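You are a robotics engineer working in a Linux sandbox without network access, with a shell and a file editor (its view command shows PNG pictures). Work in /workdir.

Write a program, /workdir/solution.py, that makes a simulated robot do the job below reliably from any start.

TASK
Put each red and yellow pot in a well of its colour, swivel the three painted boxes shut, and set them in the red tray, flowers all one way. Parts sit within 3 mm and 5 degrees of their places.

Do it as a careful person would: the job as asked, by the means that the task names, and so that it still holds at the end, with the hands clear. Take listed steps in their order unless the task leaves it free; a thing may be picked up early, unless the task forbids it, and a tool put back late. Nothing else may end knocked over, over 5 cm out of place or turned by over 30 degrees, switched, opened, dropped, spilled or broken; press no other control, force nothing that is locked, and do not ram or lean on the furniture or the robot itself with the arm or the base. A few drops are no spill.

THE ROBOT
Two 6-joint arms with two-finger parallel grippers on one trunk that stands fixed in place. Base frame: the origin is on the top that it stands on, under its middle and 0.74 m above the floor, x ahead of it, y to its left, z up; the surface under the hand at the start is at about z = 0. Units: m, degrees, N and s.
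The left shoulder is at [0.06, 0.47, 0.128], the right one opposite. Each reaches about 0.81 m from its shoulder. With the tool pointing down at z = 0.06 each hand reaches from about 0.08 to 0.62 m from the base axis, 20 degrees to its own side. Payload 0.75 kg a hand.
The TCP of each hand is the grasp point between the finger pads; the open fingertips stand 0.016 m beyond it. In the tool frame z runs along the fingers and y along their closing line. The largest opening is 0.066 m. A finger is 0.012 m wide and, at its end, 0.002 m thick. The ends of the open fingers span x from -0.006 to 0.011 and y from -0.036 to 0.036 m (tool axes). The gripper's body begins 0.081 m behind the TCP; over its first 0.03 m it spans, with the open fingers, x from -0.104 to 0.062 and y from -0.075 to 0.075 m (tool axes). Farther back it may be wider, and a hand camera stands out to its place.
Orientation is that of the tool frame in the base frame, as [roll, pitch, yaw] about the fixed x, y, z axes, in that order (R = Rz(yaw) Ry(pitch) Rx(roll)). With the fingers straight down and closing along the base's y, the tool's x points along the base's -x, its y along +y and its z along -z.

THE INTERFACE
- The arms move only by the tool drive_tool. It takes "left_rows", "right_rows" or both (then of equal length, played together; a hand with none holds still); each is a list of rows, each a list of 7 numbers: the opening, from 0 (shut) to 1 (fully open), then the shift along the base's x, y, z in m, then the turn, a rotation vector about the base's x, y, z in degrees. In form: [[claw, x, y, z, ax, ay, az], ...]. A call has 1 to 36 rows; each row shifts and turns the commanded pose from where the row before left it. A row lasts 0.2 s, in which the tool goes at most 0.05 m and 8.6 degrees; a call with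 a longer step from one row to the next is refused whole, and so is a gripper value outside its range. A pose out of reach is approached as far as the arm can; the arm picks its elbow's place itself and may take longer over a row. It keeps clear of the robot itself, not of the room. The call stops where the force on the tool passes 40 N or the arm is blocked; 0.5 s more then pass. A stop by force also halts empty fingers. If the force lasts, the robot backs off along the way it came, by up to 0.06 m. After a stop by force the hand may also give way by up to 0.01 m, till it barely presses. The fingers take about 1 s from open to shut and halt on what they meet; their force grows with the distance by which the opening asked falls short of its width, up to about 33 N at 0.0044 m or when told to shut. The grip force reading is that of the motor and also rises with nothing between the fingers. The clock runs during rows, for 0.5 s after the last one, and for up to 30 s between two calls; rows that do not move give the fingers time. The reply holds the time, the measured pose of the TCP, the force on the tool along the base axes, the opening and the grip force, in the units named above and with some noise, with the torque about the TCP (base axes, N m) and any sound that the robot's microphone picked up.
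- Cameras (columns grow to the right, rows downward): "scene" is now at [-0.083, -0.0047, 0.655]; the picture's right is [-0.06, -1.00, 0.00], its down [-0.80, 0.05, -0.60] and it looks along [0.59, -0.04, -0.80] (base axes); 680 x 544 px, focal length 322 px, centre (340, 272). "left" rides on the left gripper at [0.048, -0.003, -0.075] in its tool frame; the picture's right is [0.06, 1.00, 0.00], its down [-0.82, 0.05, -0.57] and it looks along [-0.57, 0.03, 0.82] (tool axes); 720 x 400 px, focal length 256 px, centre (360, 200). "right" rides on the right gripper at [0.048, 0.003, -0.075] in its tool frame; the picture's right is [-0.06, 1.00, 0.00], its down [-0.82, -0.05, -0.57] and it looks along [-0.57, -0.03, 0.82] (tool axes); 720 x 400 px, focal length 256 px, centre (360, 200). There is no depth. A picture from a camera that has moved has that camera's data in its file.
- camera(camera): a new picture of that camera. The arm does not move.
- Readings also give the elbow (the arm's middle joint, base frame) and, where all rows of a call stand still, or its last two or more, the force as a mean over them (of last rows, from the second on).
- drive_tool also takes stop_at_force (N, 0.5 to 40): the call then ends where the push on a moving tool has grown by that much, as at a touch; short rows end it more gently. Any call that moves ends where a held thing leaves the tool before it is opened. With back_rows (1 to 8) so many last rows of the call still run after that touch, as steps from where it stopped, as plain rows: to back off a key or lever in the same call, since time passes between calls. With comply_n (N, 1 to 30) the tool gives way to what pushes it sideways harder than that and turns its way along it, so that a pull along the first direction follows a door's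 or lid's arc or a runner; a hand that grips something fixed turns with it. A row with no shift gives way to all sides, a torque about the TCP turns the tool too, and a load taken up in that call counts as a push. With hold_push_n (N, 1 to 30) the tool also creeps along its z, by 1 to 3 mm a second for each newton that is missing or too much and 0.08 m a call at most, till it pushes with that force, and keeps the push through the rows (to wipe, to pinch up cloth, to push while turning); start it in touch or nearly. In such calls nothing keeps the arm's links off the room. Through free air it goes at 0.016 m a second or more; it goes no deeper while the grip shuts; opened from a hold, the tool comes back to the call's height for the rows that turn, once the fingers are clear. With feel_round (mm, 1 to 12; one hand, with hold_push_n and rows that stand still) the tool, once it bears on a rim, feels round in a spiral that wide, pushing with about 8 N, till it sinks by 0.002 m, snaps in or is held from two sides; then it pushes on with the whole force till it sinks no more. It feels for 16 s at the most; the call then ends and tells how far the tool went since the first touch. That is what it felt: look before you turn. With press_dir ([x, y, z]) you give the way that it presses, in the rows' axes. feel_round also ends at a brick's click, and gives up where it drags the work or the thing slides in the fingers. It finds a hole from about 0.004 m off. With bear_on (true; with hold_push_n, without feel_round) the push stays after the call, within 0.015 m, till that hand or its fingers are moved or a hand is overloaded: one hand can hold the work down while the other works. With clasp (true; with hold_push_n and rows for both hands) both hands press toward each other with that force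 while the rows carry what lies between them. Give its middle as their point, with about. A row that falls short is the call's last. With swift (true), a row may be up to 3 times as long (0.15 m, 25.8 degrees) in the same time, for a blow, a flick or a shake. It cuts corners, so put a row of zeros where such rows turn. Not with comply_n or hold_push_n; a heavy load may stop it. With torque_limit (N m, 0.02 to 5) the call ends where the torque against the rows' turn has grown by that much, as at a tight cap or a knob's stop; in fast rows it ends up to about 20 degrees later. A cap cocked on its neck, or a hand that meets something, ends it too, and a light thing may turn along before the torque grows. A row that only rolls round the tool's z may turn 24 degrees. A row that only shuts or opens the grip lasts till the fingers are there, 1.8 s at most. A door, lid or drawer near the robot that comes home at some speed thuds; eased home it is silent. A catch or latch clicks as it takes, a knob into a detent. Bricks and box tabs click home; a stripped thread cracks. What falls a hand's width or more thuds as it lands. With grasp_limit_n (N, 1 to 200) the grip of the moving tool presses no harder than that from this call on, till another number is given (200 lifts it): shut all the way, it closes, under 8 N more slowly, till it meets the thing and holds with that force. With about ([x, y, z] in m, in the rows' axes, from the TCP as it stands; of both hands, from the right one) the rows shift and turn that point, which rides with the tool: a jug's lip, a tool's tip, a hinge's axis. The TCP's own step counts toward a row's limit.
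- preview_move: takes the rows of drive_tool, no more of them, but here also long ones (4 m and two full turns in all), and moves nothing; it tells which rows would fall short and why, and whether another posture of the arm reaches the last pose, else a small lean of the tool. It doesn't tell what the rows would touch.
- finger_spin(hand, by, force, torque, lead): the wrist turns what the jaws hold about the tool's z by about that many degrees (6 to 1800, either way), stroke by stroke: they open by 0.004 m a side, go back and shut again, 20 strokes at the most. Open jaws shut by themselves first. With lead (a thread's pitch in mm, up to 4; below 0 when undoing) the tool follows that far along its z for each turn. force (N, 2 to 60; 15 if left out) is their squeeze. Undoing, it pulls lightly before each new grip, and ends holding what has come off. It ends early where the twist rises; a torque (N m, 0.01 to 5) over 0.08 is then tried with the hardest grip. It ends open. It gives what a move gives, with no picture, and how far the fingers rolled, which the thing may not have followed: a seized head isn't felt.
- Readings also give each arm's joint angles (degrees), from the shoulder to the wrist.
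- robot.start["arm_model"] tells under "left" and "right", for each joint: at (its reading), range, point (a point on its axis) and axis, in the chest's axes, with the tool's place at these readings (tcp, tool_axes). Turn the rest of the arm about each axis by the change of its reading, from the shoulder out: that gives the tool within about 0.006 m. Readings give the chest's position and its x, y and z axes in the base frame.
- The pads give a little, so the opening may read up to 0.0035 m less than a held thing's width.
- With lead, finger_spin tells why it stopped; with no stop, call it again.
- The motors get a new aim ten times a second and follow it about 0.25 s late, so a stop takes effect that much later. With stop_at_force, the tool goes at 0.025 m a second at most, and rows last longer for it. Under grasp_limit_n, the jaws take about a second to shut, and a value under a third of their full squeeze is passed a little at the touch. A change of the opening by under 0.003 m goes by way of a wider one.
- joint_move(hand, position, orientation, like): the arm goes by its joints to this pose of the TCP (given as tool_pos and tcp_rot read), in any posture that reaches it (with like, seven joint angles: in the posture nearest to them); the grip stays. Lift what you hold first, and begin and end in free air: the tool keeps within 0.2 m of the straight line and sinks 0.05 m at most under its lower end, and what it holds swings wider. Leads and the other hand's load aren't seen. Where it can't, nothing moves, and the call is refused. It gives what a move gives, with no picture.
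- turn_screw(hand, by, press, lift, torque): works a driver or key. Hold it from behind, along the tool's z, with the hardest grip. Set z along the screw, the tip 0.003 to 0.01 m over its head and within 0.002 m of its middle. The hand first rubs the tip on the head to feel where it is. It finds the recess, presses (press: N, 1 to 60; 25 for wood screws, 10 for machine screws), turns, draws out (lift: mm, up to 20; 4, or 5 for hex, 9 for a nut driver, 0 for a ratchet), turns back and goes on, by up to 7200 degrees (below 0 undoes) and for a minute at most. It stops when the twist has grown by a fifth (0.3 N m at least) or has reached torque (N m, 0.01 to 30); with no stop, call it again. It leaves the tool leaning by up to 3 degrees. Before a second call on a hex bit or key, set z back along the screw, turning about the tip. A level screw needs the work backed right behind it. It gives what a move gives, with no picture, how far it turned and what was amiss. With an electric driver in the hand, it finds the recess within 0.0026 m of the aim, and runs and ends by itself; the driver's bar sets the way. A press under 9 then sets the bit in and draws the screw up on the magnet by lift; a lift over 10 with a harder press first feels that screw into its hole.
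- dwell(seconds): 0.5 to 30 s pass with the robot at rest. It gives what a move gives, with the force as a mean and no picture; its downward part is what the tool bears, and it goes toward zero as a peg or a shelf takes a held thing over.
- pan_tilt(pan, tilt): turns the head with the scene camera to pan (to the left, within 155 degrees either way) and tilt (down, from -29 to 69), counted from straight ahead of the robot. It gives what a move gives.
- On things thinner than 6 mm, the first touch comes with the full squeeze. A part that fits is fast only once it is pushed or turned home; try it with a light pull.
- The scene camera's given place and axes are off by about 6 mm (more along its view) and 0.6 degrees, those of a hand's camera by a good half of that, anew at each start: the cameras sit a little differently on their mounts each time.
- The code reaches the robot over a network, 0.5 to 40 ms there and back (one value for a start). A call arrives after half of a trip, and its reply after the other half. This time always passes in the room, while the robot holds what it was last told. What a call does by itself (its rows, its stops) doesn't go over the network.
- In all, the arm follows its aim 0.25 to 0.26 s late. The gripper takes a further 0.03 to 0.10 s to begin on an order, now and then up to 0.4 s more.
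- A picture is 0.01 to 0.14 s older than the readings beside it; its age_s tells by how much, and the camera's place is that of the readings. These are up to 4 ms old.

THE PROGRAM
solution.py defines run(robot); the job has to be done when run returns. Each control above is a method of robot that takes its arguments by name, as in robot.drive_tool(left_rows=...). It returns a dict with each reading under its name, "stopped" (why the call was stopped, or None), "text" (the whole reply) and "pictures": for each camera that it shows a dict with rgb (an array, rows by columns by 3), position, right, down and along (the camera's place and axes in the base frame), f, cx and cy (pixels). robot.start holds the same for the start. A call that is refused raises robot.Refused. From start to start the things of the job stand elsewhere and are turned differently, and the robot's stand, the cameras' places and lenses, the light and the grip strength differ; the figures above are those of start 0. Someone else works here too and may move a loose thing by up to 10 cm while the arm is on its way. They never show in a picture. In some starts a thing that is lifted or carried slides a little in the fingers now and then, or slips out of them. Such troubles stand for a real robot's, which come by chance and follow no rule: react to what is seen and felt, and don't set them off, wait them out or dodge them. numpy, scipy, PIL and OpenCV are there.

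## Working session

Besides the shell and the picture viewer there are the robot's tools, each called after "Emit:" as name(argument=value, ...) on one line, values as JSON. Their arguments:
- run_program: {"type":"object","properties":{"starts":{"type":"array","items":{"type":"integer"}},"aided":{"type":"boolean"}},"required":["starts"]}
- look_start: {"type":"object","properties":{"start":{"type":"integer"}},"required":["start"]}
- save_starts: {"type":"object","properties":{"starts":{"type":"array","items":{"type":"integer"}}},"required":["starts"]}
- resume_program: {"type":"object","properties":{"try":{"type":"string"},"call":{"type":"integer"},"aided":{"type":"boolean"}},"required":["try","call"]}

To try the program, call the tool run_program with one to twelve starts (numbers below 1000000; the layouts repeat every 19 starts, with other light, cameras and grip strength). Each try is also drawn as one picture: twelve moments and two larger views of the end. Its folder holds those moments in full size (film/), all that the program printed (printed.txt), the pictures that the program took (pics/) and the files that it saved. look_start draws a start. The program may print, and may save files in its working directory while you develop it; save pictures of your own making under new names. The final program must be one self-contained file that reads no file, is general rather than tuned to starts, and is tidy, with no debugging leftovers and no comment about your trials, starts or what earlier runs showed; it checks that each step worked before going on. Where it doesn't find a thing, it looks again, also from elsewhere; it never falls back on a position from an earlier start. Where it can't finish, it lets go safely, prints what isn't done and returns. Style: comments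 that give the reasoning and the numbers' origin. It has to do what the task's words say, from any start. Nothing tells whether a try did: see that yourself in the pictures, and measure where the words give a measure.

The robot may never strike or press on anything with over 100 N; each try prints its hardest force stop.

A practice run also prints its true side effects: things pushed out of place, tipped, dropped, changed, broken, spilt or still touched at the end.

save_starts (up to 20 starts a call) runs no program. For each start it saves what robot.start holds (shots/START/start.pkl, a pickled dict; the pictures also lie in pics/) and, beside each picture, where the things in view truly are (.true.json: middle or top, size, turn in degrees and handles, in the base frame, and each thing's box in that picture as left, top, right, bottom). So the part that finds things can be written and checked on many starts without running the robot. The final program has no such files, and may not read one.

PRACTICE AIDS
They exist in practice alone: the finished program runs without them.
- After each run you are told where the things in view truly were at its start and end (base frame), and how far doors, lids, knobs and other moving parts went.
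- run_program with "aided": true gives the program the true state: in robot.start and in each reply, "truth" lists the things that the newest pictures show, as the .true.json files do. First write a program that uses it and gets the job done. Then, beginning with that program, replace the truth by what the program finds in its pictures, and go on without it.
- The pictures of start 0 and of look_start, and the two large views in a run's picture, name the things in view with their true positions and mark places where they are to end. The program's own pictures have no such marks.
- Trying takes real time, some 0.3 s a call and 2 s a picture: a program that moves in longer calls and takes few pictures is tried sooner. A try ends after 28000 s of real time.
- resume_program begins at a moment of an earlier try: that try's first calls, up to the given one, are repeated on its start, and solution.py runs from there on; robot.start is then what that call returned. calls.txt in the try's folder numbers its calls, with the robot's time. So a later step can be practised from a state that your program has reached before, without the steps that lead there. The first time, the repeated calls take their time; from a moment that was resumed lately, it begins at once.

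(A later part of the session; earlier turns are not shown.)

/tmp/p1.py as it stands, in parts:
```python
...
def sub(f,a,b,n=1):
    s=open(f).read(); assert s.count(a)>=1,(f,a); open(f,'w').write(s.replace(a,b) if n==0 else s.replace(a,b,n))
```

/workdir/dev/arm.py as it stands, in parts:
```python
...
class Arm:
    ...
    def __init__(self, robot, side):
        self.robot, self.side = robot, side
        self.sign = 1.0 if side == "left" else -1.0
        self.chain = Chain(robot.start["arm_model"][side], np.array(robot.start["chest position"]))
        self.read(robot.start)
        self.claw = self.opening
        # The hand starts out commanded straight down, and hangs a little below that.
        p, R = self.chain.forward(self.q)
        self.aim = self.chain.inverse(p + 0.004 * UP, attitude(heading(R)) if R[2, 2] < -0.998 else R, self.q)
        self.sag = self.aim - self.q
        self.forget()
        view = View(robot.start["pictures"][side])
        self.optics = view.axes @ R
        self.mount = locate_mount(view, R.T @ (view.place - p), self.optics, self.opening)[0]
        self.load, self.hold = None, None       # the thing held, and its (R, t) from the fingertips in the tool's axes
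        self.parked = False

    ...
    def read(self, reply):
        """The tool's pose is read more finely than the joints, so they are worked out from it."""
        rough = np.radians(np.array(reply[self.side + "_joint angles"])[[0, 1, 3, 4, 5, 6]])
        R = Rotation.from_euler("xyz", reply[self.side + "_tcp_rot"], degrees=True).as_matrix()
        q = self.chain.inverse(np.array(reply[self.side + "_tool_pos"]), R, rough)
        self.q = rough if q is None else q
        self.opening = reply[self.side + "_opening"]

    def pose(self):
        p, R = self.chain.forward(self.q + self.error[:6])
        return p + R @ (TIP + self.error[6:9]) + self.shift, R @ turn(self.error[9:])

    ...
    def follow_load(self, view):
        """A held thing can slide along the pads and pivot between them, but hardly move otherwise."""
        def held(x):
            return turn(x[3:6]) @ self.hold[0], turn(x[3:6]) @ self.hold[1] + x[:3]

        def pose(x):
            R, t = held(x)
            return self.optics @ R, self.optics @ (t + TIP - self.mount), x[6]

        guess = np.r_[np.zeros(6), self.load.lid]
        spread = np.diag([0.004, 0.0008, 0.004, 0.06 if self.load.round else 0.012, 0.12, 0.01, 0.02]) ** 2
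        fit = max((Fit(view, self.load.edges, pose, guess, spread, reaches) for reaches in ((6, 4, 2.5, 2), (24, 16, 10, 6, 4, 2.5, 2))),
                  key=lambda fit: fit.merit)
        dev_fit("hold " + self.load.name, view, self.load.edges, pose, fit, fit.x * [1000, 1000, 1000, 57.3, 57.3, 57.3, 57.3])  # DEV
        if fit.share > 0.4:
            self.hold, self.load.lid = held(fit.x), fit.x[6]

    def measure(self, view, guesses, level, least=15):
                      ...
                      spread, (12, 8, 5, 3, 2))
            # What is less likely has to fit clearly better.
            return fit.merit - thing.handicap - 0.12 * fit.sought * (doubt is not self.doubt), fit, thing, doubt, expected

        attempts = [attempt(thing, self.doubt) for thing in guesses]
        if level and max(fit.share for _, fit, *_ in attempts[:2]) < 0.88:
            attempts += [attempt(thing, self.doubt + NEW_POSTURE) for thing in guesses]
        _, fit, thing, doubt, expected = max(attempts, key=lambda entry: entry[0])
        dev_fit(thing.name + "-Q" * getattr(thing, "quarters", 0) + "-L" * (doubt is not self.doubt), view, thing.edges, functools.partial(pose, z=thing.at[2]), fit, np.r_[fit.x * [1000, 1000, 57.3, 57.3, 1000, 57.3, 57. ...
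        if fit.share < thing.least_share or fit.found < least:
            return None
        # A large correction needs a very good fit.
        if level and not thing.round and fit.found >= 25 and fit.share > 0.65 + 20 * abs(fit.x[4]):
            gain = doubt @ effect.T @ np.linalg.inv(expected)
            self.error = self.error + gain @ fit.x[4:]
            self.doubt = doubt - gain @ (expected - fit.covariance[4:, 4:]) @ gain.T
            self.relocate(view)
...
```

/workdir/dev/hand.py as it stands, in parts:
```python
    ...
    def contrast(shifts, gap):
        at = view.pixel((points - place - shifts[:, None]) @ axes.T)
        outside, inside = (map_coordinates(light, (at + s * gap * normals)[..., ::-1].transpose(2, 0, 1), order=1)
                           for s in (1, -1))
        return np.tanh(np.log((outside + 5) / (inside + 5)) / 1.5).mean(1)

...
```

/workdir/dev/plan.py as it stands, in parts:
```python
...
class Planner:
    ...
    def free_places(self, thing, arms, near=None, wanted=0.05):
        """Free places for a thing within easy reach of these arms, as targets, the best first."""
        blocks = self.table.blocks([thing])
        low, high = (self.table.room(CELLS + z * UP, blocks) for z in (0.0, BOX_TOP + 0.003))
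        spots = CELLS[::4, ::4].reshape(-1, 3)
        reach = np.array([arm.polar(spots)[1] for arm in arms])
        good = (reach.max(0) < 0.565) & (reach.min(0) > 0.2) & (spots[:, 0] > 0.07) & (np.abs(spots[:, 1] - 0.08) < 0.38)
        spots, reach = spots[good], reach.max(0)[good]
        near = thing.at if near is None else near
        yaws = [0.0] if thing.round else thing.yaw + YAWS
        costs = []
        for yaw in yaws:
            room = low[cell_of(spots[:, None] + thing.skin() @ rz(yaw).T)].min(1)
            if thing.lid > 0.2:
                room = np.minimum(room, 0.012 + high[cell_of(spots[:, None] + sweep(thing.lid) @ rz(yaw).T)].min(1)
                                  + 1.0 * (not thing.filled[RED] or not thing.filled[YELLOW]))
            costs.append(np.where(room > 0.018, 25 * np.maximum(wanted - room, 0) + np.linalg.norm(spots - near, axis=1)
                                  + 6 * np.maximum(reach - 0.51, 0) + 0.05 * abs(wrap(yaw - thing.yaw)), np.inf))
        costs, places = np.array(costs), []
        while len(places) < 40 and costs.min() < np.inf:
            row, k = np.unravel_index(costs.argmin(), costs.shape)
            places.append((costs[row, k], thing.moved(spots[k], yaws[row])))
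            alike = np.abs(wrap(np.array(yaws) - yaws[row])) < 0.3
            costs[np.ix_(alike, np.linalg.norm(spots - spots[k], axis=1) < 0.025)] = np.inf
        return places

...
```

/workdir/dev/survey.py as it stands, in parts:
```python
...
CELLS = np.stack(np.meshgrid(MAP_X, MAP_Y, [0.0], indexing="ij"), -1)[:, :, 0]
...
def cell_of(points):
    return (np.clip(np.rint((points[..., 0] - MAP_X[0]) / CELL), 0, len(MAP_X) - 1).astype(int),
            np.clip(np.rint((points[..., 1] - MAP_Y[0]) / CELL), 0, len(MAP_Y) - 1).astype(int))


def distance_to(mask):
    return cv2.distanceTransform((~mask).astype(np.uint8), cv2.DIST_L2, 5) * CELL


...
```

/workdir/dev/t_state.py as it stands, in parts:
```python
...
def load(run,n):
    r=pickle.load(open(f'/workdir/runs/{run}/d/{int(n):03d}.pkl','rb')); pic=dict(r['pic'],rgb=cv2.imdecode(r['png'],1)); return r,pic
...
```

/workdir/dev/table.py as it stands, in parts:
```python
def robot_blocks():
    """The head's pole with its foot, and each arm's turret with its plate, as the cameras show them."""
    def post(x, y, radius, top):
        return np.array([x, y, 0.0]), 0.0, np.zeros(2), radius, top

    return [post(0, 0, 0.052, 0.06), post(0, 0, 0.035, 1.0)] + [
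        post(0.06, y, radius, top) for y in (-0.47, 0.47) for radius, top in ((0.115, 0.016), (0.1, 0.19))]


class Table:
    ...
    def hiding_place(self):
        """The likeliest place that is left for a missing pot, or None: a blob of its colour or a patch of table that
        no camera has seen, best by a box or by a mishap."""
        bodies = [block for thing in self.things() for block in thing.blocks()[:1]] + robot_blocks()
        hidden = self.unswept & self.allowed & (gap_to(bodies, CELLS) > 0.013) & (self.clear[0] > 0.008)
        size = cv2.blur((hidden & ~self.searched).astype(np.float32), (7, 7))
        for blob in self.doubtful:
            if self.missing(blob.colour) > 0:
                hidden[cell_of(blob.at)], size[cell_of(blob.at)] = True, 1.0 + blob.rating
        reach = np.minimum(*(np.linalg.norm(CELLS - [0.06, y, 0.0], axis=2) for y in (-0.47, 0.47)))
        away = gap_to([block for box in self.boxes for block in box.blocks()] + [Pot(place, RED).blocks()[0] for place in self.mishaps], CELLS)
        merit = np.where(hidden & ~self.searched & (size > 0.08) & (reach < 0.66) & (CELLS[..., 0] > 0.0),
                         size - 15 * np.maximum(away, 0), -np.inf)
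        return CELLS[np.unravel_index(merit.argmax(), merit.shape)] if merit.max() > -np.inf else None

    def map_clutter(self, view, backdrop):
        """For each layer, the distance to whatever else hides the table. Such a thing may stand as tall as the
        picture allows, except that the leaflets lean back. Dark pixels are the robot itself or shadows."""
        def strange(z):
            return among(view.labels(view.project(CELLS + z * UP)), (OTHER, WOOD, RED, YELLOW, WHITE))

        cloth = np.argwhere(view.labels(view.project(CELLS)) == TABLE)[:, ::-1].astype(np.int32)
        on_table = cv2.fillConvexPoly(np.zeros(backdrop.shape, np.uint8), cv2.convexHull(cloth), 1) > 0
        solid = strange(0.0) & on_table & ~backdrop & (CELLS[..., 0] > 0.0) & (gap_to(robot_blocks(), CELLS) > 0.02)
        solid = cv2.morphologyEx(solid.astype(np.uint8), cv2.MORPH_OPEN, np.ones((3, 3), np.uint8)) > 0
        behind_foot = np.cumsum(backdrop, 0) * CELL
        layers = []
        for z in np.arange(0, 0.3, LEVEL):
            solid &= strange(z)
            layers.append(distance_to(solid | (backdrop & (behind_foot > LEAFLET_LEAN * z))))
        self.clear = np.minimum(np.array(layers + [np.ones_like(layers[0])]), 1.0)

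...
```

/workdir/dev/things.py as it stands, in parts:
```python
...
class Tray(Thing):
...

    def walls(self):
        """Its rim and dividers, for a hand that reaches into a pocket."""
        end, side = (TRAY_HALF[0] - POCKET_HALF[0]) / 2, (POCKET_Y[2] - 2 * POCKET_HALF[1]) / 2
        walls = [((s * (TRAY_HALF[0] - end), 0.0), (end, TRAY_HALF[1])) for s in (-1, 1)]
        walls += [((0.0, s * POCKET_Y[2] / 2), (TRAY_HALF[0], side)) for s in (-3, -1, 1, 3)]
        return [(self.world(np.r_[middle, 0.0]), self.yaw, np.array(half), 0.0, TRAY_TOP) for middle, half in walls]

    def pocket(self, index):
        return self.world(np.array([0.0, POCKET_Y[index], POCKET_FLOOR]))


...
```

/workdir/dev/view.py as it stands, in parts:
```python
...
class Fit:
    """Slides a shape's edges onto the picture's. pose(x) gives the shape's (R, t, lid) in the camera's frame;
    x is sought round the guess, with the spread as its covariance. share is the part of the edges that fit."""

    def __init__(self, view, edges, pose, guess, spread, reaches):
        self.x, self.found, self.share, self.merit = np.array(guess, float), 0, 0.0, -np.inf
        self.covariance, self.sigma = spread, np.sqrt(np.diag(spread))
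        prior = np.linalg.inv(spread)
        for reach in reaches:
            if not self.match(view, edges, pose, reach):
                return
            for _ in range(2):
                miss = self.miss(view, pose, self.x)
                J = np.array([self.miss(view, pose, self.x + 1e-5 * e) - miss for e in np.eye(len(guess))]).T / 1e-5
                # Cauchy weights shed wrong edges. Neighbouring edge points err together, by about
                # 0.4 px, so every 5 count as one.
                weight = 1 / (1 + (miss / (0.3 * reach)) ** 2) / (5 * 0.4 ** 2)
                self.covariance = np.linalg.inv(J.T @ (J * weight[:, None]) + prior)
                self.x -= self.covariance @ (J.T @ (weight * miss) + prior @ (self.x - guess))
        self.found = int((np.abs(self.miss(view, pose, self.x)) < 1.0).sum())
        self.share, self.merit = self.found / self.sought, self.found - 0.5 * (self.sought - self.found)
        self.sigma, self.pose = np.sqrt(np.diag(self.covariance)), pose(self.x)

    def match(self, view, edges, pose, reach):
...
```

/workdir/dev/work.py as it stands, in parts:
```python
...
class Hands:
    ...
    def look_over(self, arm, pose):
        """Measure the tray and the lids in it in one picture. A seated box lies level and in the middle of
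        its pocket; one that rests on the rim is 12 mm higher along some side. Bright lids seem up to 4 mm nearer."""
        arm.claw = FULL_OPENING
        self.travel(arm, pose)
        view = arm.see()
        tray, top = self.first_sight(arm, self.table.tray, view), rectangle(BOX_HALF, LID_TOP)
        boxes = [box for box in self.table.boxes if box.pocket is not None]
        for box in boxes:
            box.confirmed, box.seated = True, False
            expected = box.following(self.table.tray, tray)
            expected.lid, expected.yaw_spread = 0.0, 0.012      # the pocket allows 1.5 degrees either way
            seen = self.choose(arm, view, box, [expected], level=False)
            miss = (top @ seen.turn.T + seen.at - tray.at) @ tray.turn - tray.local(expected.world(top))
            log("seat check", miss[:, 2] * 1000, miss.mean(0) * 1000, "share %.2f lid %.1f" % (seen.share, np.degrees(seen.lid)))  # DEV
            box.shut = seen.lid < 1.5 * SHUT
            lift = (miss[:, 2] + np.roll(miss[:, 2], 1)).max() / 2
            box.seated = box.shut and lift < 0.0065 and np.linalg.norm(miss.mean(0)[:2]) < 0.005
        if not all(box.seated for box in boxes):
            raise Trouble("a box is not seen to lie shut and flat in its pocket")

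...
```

```bash
cd /workdir/dev; cat /tmp/p1.py; cat kin.py lab.py shapes.py hand.py survey.py
```

```text
import re
def sub(f,a,b,n=1):
    s=open(f).read(); assert s.count(a)>=1,(f,a); open(f,'w').write(s.replace(a,b) if n==0 else s.replace(a,b,n))
class Chain:
    """Kinematics of one arm, from the joint axes that the robot reports."""

    def __init__(self, model, chest):
        real = [0, 1, 3, 4, 5, 6]                       # the third of the seven joints is a dummy
        self.at = np.radians(np.array(model["at"])[real])
        self.range = np.radians(np.array(model["range"])[real])
        self.points = np.array(model["point"])[real] + chest
        self.axes = np.array([unit(model["axis"][i]) for i in real])
        self.tcp = np.array(model["tcp"]) + chest
        self.tool = Rotation.from_matrix(np.array(model["tool_axes"]).T).as_matrix()
        self.shoulder = self.points[1]

    def links(self, q):
        """Tool position and rotation, and every joint's point and axis, at joint angles q."""
        turns = Rotation.from_rotvec(self.axes * (q - self.at)[:, None]).as_matrix()
        R, t, points, axes = np.eye(3), np.zeros(3), [], []
        for turn, point, axis in zip(turns, self.points, self.axes):
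            points.append(R @ point + t)
            axes.append(R @ axis)
            t = t + R @ (point - turn @ point)
            R = R @ turn
        return R @ self.tcp + t, R @ self.tool, np.array(points), np.array(axes)

    def forward(self, q):
        return self.links(q)[:2]

    def jacobian(self, q):
        p, _, points, axes = self.links(q)
        return np.vstack([np.cross(axes, p - points).T, axes.T])

    def inverse(self, p, R, q):
        """Joint angles nearest to q for this tool pose (damped Newton steps), or None."""
        q = np.array(q, float)
        for _ in range(40):
            at, turned, points, axes = self.links(q)
            miss = np.r_[p - at, rotvec(R @ turned.T)]
            if np.abs(miss).max() < 2e-6:
                return q
            J = np.vstack([np.cross(axes, at - points).T, axes.T])
            step = np.linalg.solve(J.T @ J + 1e-6 * np.eye(6), J.T @ miss)
            q += step * min(1.0, 0.5 / np.abs(step).max())
        return None
OTHER, TABLE, WOOD, RED, YELLOW, DARK, WHITE, HIDDEN = range(8)
COLOUR_NAME = {RED: "red", YELLOW: "yellow"}


def classify(rgb):
    """Colour class of every pixel. The green table is the white balance and the exposure meter."""
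    soft = cv2.GaussianBlur(rgb, (0, 0), 0.6) + 6.0
    u, v = np.log(soft[..., 0] / soft[..., 1]), np.log(soft[..., 2] / soft[..., 1])
    green = (u < -0.02) & (u > -0.35) & (v < -0.08) & (v > -0.42) & (soft[..., 1] > 50)
    if green.mean() > 0.02:
        u0, v0, level = np.median(u[green]), np.median(v[green]), np.median(soft[..., 1][green])
    else:
        u0, v0, level = -0.14, -0.22, 110.0
    u, v, light = u - u0, v - v0, soft.max(2) / level
    label = np.full(u.shape, OTHER, np.uint8)
    label[(u > 0.11) & (v < 0.06) & (light > 0.45)] = WOOD
    label[(u > 0.05) & (v >= 0.06) & (light > 1.1)] = WHITE
    label[(u > 0.05) & (v >= 0.02) & (light < 0.7)] = DARK
    label[light < 0.22] = DARK
    label[(np.abs(u + 0.01) <= 0.11) & (np.abs(v) < 0.11) & (light >= 0.22)] = TABLE
    label[(u > 0.2) & (v < -0.42)] = YELLOW
    label[(u > 0.72) & (v > -0.55 + 0.0 * u)] = RED
    label[u > 1.0] = RED
    return label
# Dimensions of the parts in metres, measured in close pictures. A box's x runs from its yellow
# well to its red one; the lid opens counter-clockwise about the pivot, and its flower ends up at +x.
BOX_HALF = np.array([0.0494, 0.0239])
BOX_TOP, LID_TOP = 0.0263, 0.0327
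PIVOT = np.array([-0.0451, -0.0194, 0.0])
LID_OPEN = np.radians(130.0)
FLOWER = np.array([0.024, 0.0, LID_TOP])
WELL_X = {RED: 0.0229, YELLOW: -0.0229}
WELL_R, RING_R, WELL_FLOOR = 0.0198, 0.0221, 0.0025
POT_R, POT_H, MOUTH_R, RIM_R = 0.0165, 0.017, 0.0098, 0.013
TRAY_HALF = np.array([0.066, 0.108])               # x along the pockets, y across them
TRAY_TOP, POCKET_FLOOR = 0.016, 0.004
POCKET_HALF = np.array([0.0507, 0.0253])
POCKET_Y = (-0.068, 0.0, 0.068)
STRIPE_X, STRIPE_HALF = 0.0591, np.array([0.0012, 0.100])


def ring(radius, z, count, x=0.0):
    a = np.arange(count) * 2 * np.pi / count
    return np.c_[x + radius * np.cos(a), radius * np.sin(a), np.full(count, z)]


def rectangle(half, z, centre=(0.0, 0.0), corner=0.0):
    """Counter-clockwise corner points; rounded corners get three points each."""
    points = []
    for k, sign in enumerate([(1, 1), (-1, 1), (-1, -1), (1, -1)]):
        for a in (np.pi / 2 * (k + np.array([0.0, 0.5, 1.0])) if corner else [0.0]):
            points.append(centre + sign * (half - corner) + corner * np.array([np.cos(a), np.sin(a)]))
    return np.c_[points, np.full(len(points), z)]


def prism(half, low, high, corner=0.0):
    return np.vstack([rectangle(half, low, corner=corner), rectangle(half, high, corner=corner)])


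def along(polygon, spacing):
    """Points spread along a closed polygon, and the polygon's direction at each."""
    points, directions = [], []
    for a, b in zip(polygon, np.roll(polygon, -1, 0)):
        count = int(round(np.linalg.norm(b - a) / spacing))
        if count:
            points.append(a + (b - a) * ((np.arange(count) + 0.5) / count)[:, None])
            directions.append(np.tile(unit(b - a), (count, 1)))
    if not points:
        return np.zeros((0, 3)), np.zeros((0, 3))
    return np.vstack(points), np.vstack(directions)


def swivel(points, lid):
    """Points of the shut lid, carried round the pivot to the opening angle."""
    return (points - PIVOT) @ rz(lid).T + PIVOT


BODY = prism(BOX_HALF, 0.0, BOX_TOP)
LID = prism(BOX_HALF + 0.0003, BOX_TOP + 0.0003, LID_TOP, corner=0.004)
TRAY = prism(TRAY_HALF, 0.0, TRAY_TOP)
POT = np.vstack([ring(r, z, 40) for r, z in
                 [(0.012, 0.0), (0.015, 0.003), (0.0163, 0.006), (POT_R, 0.0085), (0.0163, 0.011), (0.015, 0.0145), (RIM_R, POT_H)]])
# The fingers in the tool's frame, measured in the hand cameras' pictures: their ends, and how
# their edges run per metre of height above the end.
TIP_Z, TIP_NEAR, TIP_FAR, TIP_THICK = 0.016, 0.0088, -0.0017, 0.002
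TIP = np.array([(TIP_NEAR + TIP_FAR) / 2, 0.0, TIP_Z])      # midway between the fingertips
OUTER_EDGE, INNER_EDGE = np.array([0.21, 0.42, -1.0]), np.array([-0.365, 0.10, -1.0])


def finger_outline(opening, side):
    """One finger's contour as its camera sees it, from the knuckle round the tip and back."""
    near, far = np.array([TIP_NEAR, opening / 2, TIP_Z]), np.array([TIP_FAR, opening / 2, TIP_Z])
    knuckle = near + [0, 0.0005, 0] + 0.054 * OUTER_EDGE
    points = [knuckle + [0, 0.08, 0], knuckle, near + [0, 0.0005, 0], near, far, far + 0.085 * INNER_EDGE,
              far + 0.085 * INNER_EDGE + [0, 0.2, 0]]
    return np.array(points) * [1, side, 1]


def locate_mount(view, place, axes, opening):
    """The hand camera's true place in the tool's frame, from the open fingertips in its picture."""
    light = cv2.GaussianBlur(view.rgb.max(2), (0, 0), 0.7)
    points, normals = [], []
    for side in (-1, 1):
        _, knuckle, outer, near, far, root, _ = finger_outline(opening, side)
        for a, b in ((outer + 0.25 * (knuckle - outer), outer), (near, far), (far, far + 0.15 * (root - far))):
            line = a + (b - a) * np.linspace(0.1, 0.9, 12)[:, None]
            way = unit(np.diff(view.pixel((np.array([a, b]) - place) @ axes.T), axis=0)[0])
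            points.append(line)
            normals.append(np.tile(side * np.array([-way[1], way[0]]), (12, 1)))
    points, normals = np.vstack(points), np.vstack(normals)

    def contrast(shifts, gap):
        at = view.pixel((points - place - shifts[:, None]) @ axes.T)
        outside, inside = (map_coordinates(light, (at + s * gap * normals)[..., ::-1].transpose(2, 0, 1), order=1)
                           for s in (1, -1))
        return np.tanh(np.log((outside + 5) / (inside + 5)) / 1.5).mean(1)

    best = np.zeros(3)
    for radius, gap in ((0.012, 3.0), (0.002, 1.2), (0.0004, 0.8)):     # the mount is off by a few millimetres
        steps = np.linspace(-radius, radius, 17)
        shifts = best + np.stack(np.meshgrid(steps, steps, steps), -1).reshape(-1, 3)
        ratings = contrast(shifts, gap)
        best = shifts[ratings.argmax()]
    return place + best, ratings.max()


@functools.lru_cache(maxsize=64)
def finger_points(millimetres):
    points = []
    for h in (0.0, 0.006, 0.012, 0.02, 0.03, 0.045, 0.06, 0.08):
        near, far = TIP_NEAR - TIP[0] + OUTER_EDGE[0] * h, TIP_FAR - TIP[0] + INNER_EDGE[0] * h
        inner = millimetres / 2000
        outer = inner + TIP_THICK + min(OUTER_EDGE[1] * h, 0.024)       # the flare ends at the knuckle
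        points += [(x, side * y, -h) for side in (-1, 1)
                   for x, y in ((near, outer), (0.0, outer), (far, outer), (near, inner), (far, inner))]
    return np.array(points)


# The gripper's body within the spans that the task gives, split up as the other hand's camera shows
# it: the rail, the camera, the bracket opposite the camera, and the wrist.
HAND_BODY = np.vstack([along(rectangle(np.array(half), -h, (x, 0.0)), 0.028)[0] for half, h, x in [
    ((0.035, 0.078), 0.095, 0.0), ((0.035, 0.078), 0.125, 0.0), ((0.018, 0.025), 0.082, 0.044),
    ((0.04, 0.04), 0.097, -0.068), ((0.05, 0.045), 0.135, -0.09), ((0.045, 0.045), 0.19, 0.0), ((0.045, 0.045), 0.25, 0.0)]])


def hand_points(opening):
    """Points on the outside of a hand, from its fingertips in the tool's axes."""
    return np.vstack([finger_points(int(round(opening * 1000))), HAND_BODY])
# The table is mapped in cells of 4 mm, as far as the arms reach and the leaflets stand.
CELL = 0.004
MAP_X, MAP_Y = np.arange(-0.06, 0.92, CELL), np.arange(-0.72, 0.72, CELL)
CELLS = np.stack(np.meshgrid(MAP_X, MAP_Y, [0.0], indexing="ij"), -1)[:, :, 0]
LEVEL = 0.02                    # height of one layer of the obstacle map
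LEAFLET_LEAN = 0.5              # the leaflets recede by 0.6 m per metre of height; a little less is assumed


def cell_of(points):
    return (np.clip(np.rint((points[..., 0] - MAP_X[0]) / CELL), 0, len(MAP_X) - 1).astype(int),
            np.clip(np.rint((points[..., 1] - MAP_Y[0]) / CELL), 0, len(MAP_Y) - 1).astype(int))


def distance_to(mask):
    return cv2.distanceTransform((~mask).astype(np.uint8), cv2.DIST_L2, 5) * CELL


def find_backdrop(view):
    """Cells behind the foot of a leaflet or the wall: there the table is covered over at least
    0.12 by 0.26 m, which is more than any part of the job covers."""
    covered = (view.labels(view.project(CELLS)) != TABLE) & (CELLS[..., 0] > 0.3)
    size = (int(0.26 / CELL) | 1, int(0.12 / CELL) | 1)
    core = cv2.blur(covered.astype(np.float32), size) > 0.985
    return covered & (cv2.dilate(core.astype(np.uint8), np.ones(size[::-1], np.uint8)) > 0)


def swept(view):
    """Cells where no pot stands, because it would cover cloth that the picture shows."""
    return cv2.blur((view.labels(view.project(CELLS + [0, 0, POT_H / 2])) == TABLE).astype(np.float32), (5, 5)) > 0.2


def peaks(ratings, spots, apart, count):
    """Indices of the best-rated spots that lie apart from each other."""
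    chosen, ratings = [], ratings.copy()
    while len(chosen) < count and len(ratings) and ratings.max() > 0:
        chosen.append(ratings.argmax())
        ratings[np.linalg.norm(spots - spots[chosen[-1]], axis=1) < apart] = 0
    return chosen


def spots_showing(view, allowed, classes, z, radius, share, step):
    """Allowed cells round which, at this height, at least the given share has these colours."""
    shown = among(view.labels(view.project(CELLS + [0, 0, z])), classes).astype(np.float32)
    good = allowed & (cv2.blur(shown, (int(2 * radius / CELL) | 1,) * 2) >= share)
    return CELLS[::step, ::step][good[::step, ::step]]


def polish(view, thing, radius, turn_range):
    """The best-rated place and turn near those of the thing, and that rating."""
    spots = grid(thing.at, radius, radius / 4, thing.at[2])
    ratings, yaws = search(view, thing.probes(view.fringe()), spots, thing.yaw + np.linspace(-1, 1, 7 if turn_range else 1) * turn_range)
    best = ratings > ratings.max() - 0.02
    return thing.moved(spots[best].mean(0), yaws[best].mean()), ratings.max()


def likely(view, thing, radius, turn_range, count):
    """Several well-rated places and turns near those of the thing, as (rating, thing), the best first."""
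    spots = grid(thing.at, radius, 0.004, thing.at[2])
    turns = [0.0] if thing.round else np.linspace(-turn_range, turn_range, 5 + 2 * int(turn_range / 0.1))
    ratings, yaws = search(view, thing.probes(view.fringe()), spots, thing.yaw + np.array(turns))
    return [(ratings[k], thing.moved(spots[k], yaws[k])) for k in peaks(ratings, spots, 0.006, count)]


def settle(view, thing):
    """The thing with its edges fitted to the scene picture, and the share of them that fit."""
    def pose(x):
        return view.axes @ rz(x[2]), view.axes @ (np.r_[x[:2], thing.at[2]] - view.place), x[3]

    fit = Fit(view, thing.edges, pose, np.r_[thing.at[:2], thing.yaw, thing.lid],
              np.diag([0.004, 0.004, 0.08, 0.1]) ** 2, (3, 2, 1.5, 1.5))
    return thing.moved(np.r_[fit.x[:2], thing.at[2]], wrap(fit.x[2]), fit.x[3]), fit.share


def find_boxes(view, allowed, lids, count):
    """Up to so many boxes, with their lids near one of these angles."""
    near_wood = among(view.labels(view.project(CELLS + [0, 0, BOX_TOP])), PALE).astype(np.float32)
    allowed = allowed & (cv2.blur(near_wood, (15, 15)) > 0.12)
    spots = spots_showing(view, allowed, set(VISIBLE) - {TABLE}, BOX_TOP, 0.014, 0.75, 2)
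    found = []
    for lid in lids if len(spots) else []:
        ratings, yaws = search(view, box_probes(lid, view.fringe()), spots, np.radians(np.arange(0, 360, 7.5)))
        for k in peaks(ratings, spots, 0.03, 7):
            box, _ = polish(view, Box(spots[k], yaws[k], lid), 0.006, 0.1)
            box, rating = polish(view, box, 0.003, 0.04)
            if rating > 0.62:
                box, box.share = settle(view, box.facing(view))
                box.rating = rating
                # A lid alone passes for a shut box, so an open one is credited with its larger area.
                if box.share > 0.42:
                    found.append(((rating - 0.5) * box.share * (1 + np.clip(box.lid, 0, 1.2)), box))
    boxes = []
    for _, box in sorted(found, key=lambda pair: -pair[0]):
        middles = np.array([block[0] for block in box.blocks()])
        if len(boxes) < count and all(gap_to(other.blocks(), middles).min() > 0.012 for other in boxes):
            boxes.append(box)
    return boxes


def find_tray(view, allowed):
    spots = spots_showing(view, allowed, (RED,), TRAY_TOP, 0.08, 0.08, 2)
    if not len(spots):
        return None
    ratings, yaws = search(view, tray_probes(view.fringe()), spots, np.radians(np.arange(-90, 90, 5)))
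    tray, rating = polish(view, Tray(spots[ratings.argmax()], yaws[ratings.argmax()]), 0.008, 0.06)
    tray, tray.share = settle(view, tray)
    tray.rating = rating
    return tray if rating > 0.45 else None


def find_pots(view, allowed, colour):
    """Everything that looks like a pot of this colour, the likeliest first."""
    spots = spots_showing(view, allowed, (colour,), POT_H / 2, 0.012, 0.2, 1)
    pots = []
    for k in peaks(rate(view, pot_probes(colour), spots, 0.0), spots, 0.026, 8):
        pot, rating = polish(view, Pot(spots[k], colour), 0.004, 0.0)
        pot, pot.share = settle(view, pot)
        pot.rating = rating
        if rating > 0.3:
            pots.append(pot)
    return sorted(pots, key=lambda pot: -pot.rating)


def gap_to(blocks, points):
    """Distance of each point from the nearest block; below zero inside one."""
    gap = np.full(points.shape[:-1], 1.0)
    for middle, yaw, half, rounding, top in blocks:
        beyond = np.abs((points[..., :2] - middle[:2]) @ rz(yaw)[:2, :2]) - half
        flat = np.hypot(*np.moveaxis(np.maximum(beyond, 0), -1, 0)) + np.minimum(beyond.max(-1), 0) - rounding
        gap = np.minimum(gap, np.maximum(flat, points[..., 2] - top))
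    return gap
```

```bash
cd /workdir/dev; cp -r /workdir/dev /workdir/dev_bak20; cat t_plan.py; cat t_state.py; awk 'length>120 && !/# DEV$/ {n[FILENAME]++} END{for(f in n) print f,n[f]}' kin.py lab.py shapes.py view.py hand.py things.py survey.py arm.py table.py plan.py work.py job.py; python3 -c "import pyflakes" ; python3 -c "import black"; python3 -c "import pycodestyle"
```

```text
# plans whole jobs offline on the surveyed start pictures (or the truth), assuming that every step works
import sys,json,os; os.chdir('/tmp'); exec(open('/workdir/solution.py').read())
class Rb: pass
def truth(s):
    T=json.load(open(f'/workdir/shots/{s}/pics/000_scene.true.json')); return T if isinstance(T,list) else T.get('things',T)
def setup(s):
    rb=Rb(); rb.start=pickle.load(open(f'/workdir/shots/{s}/start.pkl','rb')); job=Job(rb); job.calibrated=set(job.arms); tb=job.table
    v=View(rb.start['pictures']['scene']); v.label[v.label==DARK]=TABLE; tb.survey(v)
    T=truth(s)
    for h in('left','right'):
        X=json.load(open(f'/workdir/shots/{s}/pics/000_{h}.true.json')); X=X if isinstance(X,list) else X.get('things',X)
        T+=[x for x in X if all(x['centre']!=t['centre'] for t in T)]
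    tb.boxes=[Box(np.r_[t['centre'][:2],0],np.radians(t['yaw']),LID_OPEN) for t in T if 'pine' in t['name']]
    tb.pots=[Pot(np.r_[t['centre'][:2],0],RED if 'red' in t['name'] else YELLOW) for t in T if t['name'].endswith(' pot')]
    t=[t for t in T if 'tray' in t['name']][0]; tb.tray=Tray(np.r_[t['centre'][:2],0],np.radians(t['yaw']+90))
    return job
def simulate(job,verbose):
    tb=job.table; out=[]; worst=9
    for n in range(40):
        if not job.undone(): break
        step=job.next_step()
        if step is None: out.append('STUCK'); break
        if verbose: print(describe(step))
        name=step[0].__name__; m=step[1]
        if name=='shut': m.lid=0.; m.shut=True; m.yaw-=0.15; out.append('s'); continue
        worst=min(worst,m.merit)
        L=tb.pots if m.thing.round else tb.boxes; L.remove(m.thing)
        if name=='fill': m.anchor.filled[m.thing.colour]=True; out.append('f'+'!'*int(m.grip.lean!=0))
        else:
            new=m.thing.moved(m.target.at,0. if m.thing.round else m.target.yaw); L.append(new)
            if name=='seat': tb.relate(new); new.seated=True; out.append('T'+'!'*int(m.grip.lean!=0))
            else: out.append(('p' if new.round else 'B')+'!'*int(m.grip.lean!=0))
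    return ''.join(out),worst
if __name__=='__main__':
  for s in map(int,sys.argv[1:]):
    job=setup(s); n=len(job.table.pots); t0=time.time(); print(s,n,*simulate(job,len(sys.argv)<3),'%.0fs'%(time.time()-t0),flush=True)
# restores the table from a run's survey picture: t_state.py RUN n
import sys,json,os; os.chdir('/tmp'); exec(open('/workdir/solution.py').read())
class Rb: pass
def load(run,n):
    r=pickle.load(open(f'/workdir/runs/{run}/d/{int(n):03d}.pkl','rb')); pic=dict(r['pic'],rgb=cv2.imdecode(r['png'],1)); return r,pic
def restore(run,n):
    s=int(run.split('start')[1])%19
    rb=Rb(); rb.start=pickle.load(open(f'/workdir/shots/{s}/start.pkl','rb')); job=Job(rb); job.calibrated=set(job.arms); tb=job.table
    r,pic=load(run,n)
    for at,yaw,lid,filled,shut,seated in r['boxes']:
        b=Box(at,yaw,lid); b.filled,b.shut,b.seated=filled,shut,seated; tb.boxes.append(b)
    v=View(pic); tb.allowed=distance_to(find_backdrop(v))>0.012; tb.tray=find_tray(v,tb.allowed)
    for b in tb.boxes: tb.relate(b)
    tb.survey(v); os.makedirs('d',exist_ok=True); DEV['n']=0; dev_survey(v,tb,pic)
    return job
if __name__=='__main__':
    job=restore(*sys.argv[1:3]); t0=time.time(); step=job.next_step(); print(open('log.txt').read(), step and describe(step), time.time()-t0)
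plan.py 14
view.py 5
survey.py 1
hand.py 1
shapes.py 1
things.py 2
job.py 5
work.py 5
table.py 7
arm.py 3Traceback (most recent call last):
  File "<string>", line 1, in <module>
    import pyflakes
ModuleNotFoundError: No module named 'pyflakes'
Traceback (most recent call last):
  File "<string>", line 1, in <module>
    import black
ModuleNotFoundError: No module named 'black'
Traceback (most recent call last):
  File "<string>", line 1, in <module>
    import pycodestyle
ModuleNotFoundError: No module named 'pycodestyle'
```

View /workdir/runs/020_start44/d/103.jpg

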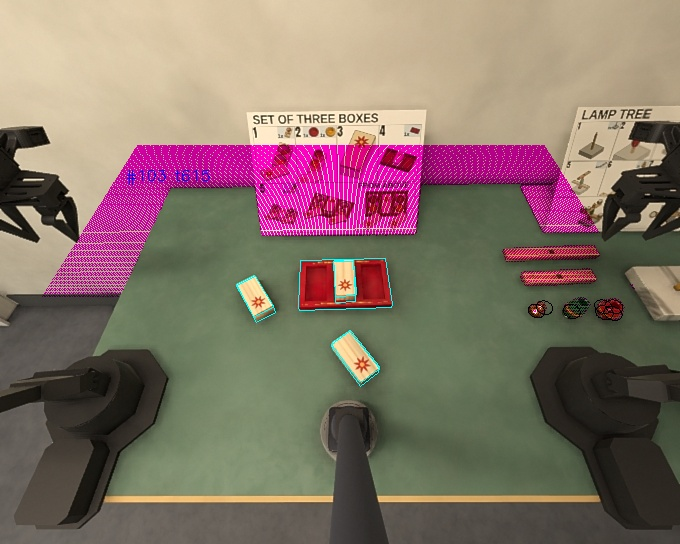

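```bash
cd /workdir/dev; ls -d ../dev_bak*; cat > /tmp/e1.py <<'EOF'
exec(open('/tmp/p1.py').read())
import os; os.chdir('/workdir/dev')
# hold fit: prior penalty
sub('view.py','''        self.covariance, self.sigma = spread, np.sqrt(np.diag(spread))
''','''        self.covariance, self.surprise = spread, 0.0
''')
sub('view.py','''        self.sigma, self.pose = np.sqrt(np.diag(self.covariance)), pose(self.x)
''','''        self.pose, self.surprise = pose(self.x), (self.x - guess) @ prior @ (self.x - guess)
''')
sub('view.py','''    x is sought round the guess, with the spread as its covariance. share is the part of the edges that fit."""''',
'''    x is sought round the guess, with the spread as its covariance, in rounds of ever shorter reach (px).
    share is the part of the edges that fit, and surprise the squared distance from the guess in spreads."""''')
sub('arm.py','''fit.sigma[:3] * [1000''','''np.sqrt(np.diag(fit.covariance))[:3] * [1000''')
sub('arm.py','''        fit = max((Fit(view, self.load.edges, pose, guess, spread, reaches) for reaches in ((6, 4, 2.5, 2), (24, 16, 10, 6, 4, 2.5, 2))),
                  key=lambda fit: fit.merit)
''','''        # The wide search finds a load that has slid, but may also catch on the painted ring behind a pot.
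        fits = [Fit(view, self.load.edges, pose, guess, spread, wide + (6, 4, 2.5, 2)) for wide in ((), (24, 16, 10))]
        fit = max(fits, key=lambda fit: fit.merit - fit.surprise)
''')
sub('work.py','lift < 0.0065','lift < 0.0085')
sub('work.py','''one that rests on the rim is 12 mm higher along some side. Bright lids seem up to 4 mm nearer."""''',
'''one that rests on the rim is 12 mm higher along some side. Glare widens a lid by a pixel
        or so, which makes it seem up to 5 mm nearer; the limit lies midway between the two."""''')
# free places from the picture
sub('table.py','''        solid = strange(0.0) & on_table''','''        self.inland = distance_to(~on_table)
        solid = strange(0.0) & on_table''')
sub('plan.py','''        good = (reach.max(0) < 0.565) & (reach.min(0) > 0.2) & (spots[:, 0] > 0.07) & (np.abs(spots[:, 1] - 0.08) < 0.38)
''','''        # Ahead of the shoulders and between them, where the parked arms hide nothing, and well in from the edge.
        good = (spots[:, 0] > 0.07) & (np.abs(spots[:, 1]) < SHOULDER[1]) & (self.table.inland[cell_of(spots)] > 0.08)
        good &= (reach.max(0) < 0.565) & (reach.min(0) > 0.2)
''')
sub('table.py','''def robot_blocks():''','''SHOULDER = (0.06, 0.47)     # of the left arm, from the task; the right one is opposite


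def robot_blocks():''')
sub('table.py','''    return [post(0, 0, 0.052, 0.06), post(0, 0, 0.035, 1.0)] + [
        post(0.06, y, radius, top) for y in (-0.47, 0.47) for radius, top in ((0.115, 0.016), (0.1, 0.19))]''',
'''    turrets = [post(SHOULDER[0], side * SHOULDER[1], radius, top)
               for side in (-1, 1) for radius, top in ((0.115, 0.016), (0.1, 0.19))]
    return [post(0, 0, 0.052, 0.06), post(0, 0, 0.035, 1.0)] + turrets''')
sub('table.py','''        reach = np.minimum(*(np.linalg.norm(CELLS - [0.06, y, 0.0], axis=2) for y in (-0.47, 0.47)))
''','''        reach = np.hypot(CELLS[..., 0] - SHOULDER[0], np.abs(CELLS[..., 1]) - SHOULDER[1])
''')
# unused code
s=open('things.py').read(); a=s.index('    def walls(self):'); b=s.index('    def pocket(self, index):'); open('things.py','w').write(s[:a]+s[b:])
sub('hand.py','return place + best, ratings.max()','return place + best')
sub('hand.py','''        ratings = contrast(shifts, gap)
        best = shifts[ratings.argmax()]''','''        best = shifts[contrast(shifts, gap).argmax()]''')
sub('arm.py','self.optics, self.opening)[0]','self.optics, self.opening)')
sub('lab.py','(v > -0.55 + 0.0 * u)','(v > -0.55)')
sub('kin.py','for turn, point, axis in zip(turns','for spin, point, axis in zip(turns')
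sub('kin.py','''(point - turn @ point)
            R = R @ turn''','''(point - spin @ point)
            R = R @ spin''')
EOF
python3 /tmp/e1.py && grep -n "calibrated" t_plan.py t_state.py | head; sed -i 's/job.calibrated=set(job.arms)/[setattr(a,"calibrated",True) for a in job.arms]/' t_plan.py t_state.py; git -C /workdir status 2>/dev/null | head -2; grep -n "\.sigma" *.py | cut -c1-80
```

```text
../dev_bak14
../dev_bak20
t_plan.py:7:    rb=Rb(); rb.start=pickle.load(open(f'/workdir/shots/{s}/start.pkl','rb')); job=Job(rb); job.calibrated=set(job.arms); tb=job.table
t_state.py:8:    rb=Rb(); rb.start=pickle.load(open(f'/workdir/shots/{s}/start.pkl','rb')); job=Job(rb); job.calibrated=set(job.arms); tb=job.table
t_cal0.py:4:    F=dofit(d); d['x']=F.x; d['share']=F.share; d['info']=F.informat
t_fit.py:52:        F=dofit(d); d['x']=F.x; d['share']=F.share; d['sigma']=F.sig
t_pot.py:15:        print(e[0],col,rt.max(),F.x*[1000,1000,1000,57,57],F.share,F
```

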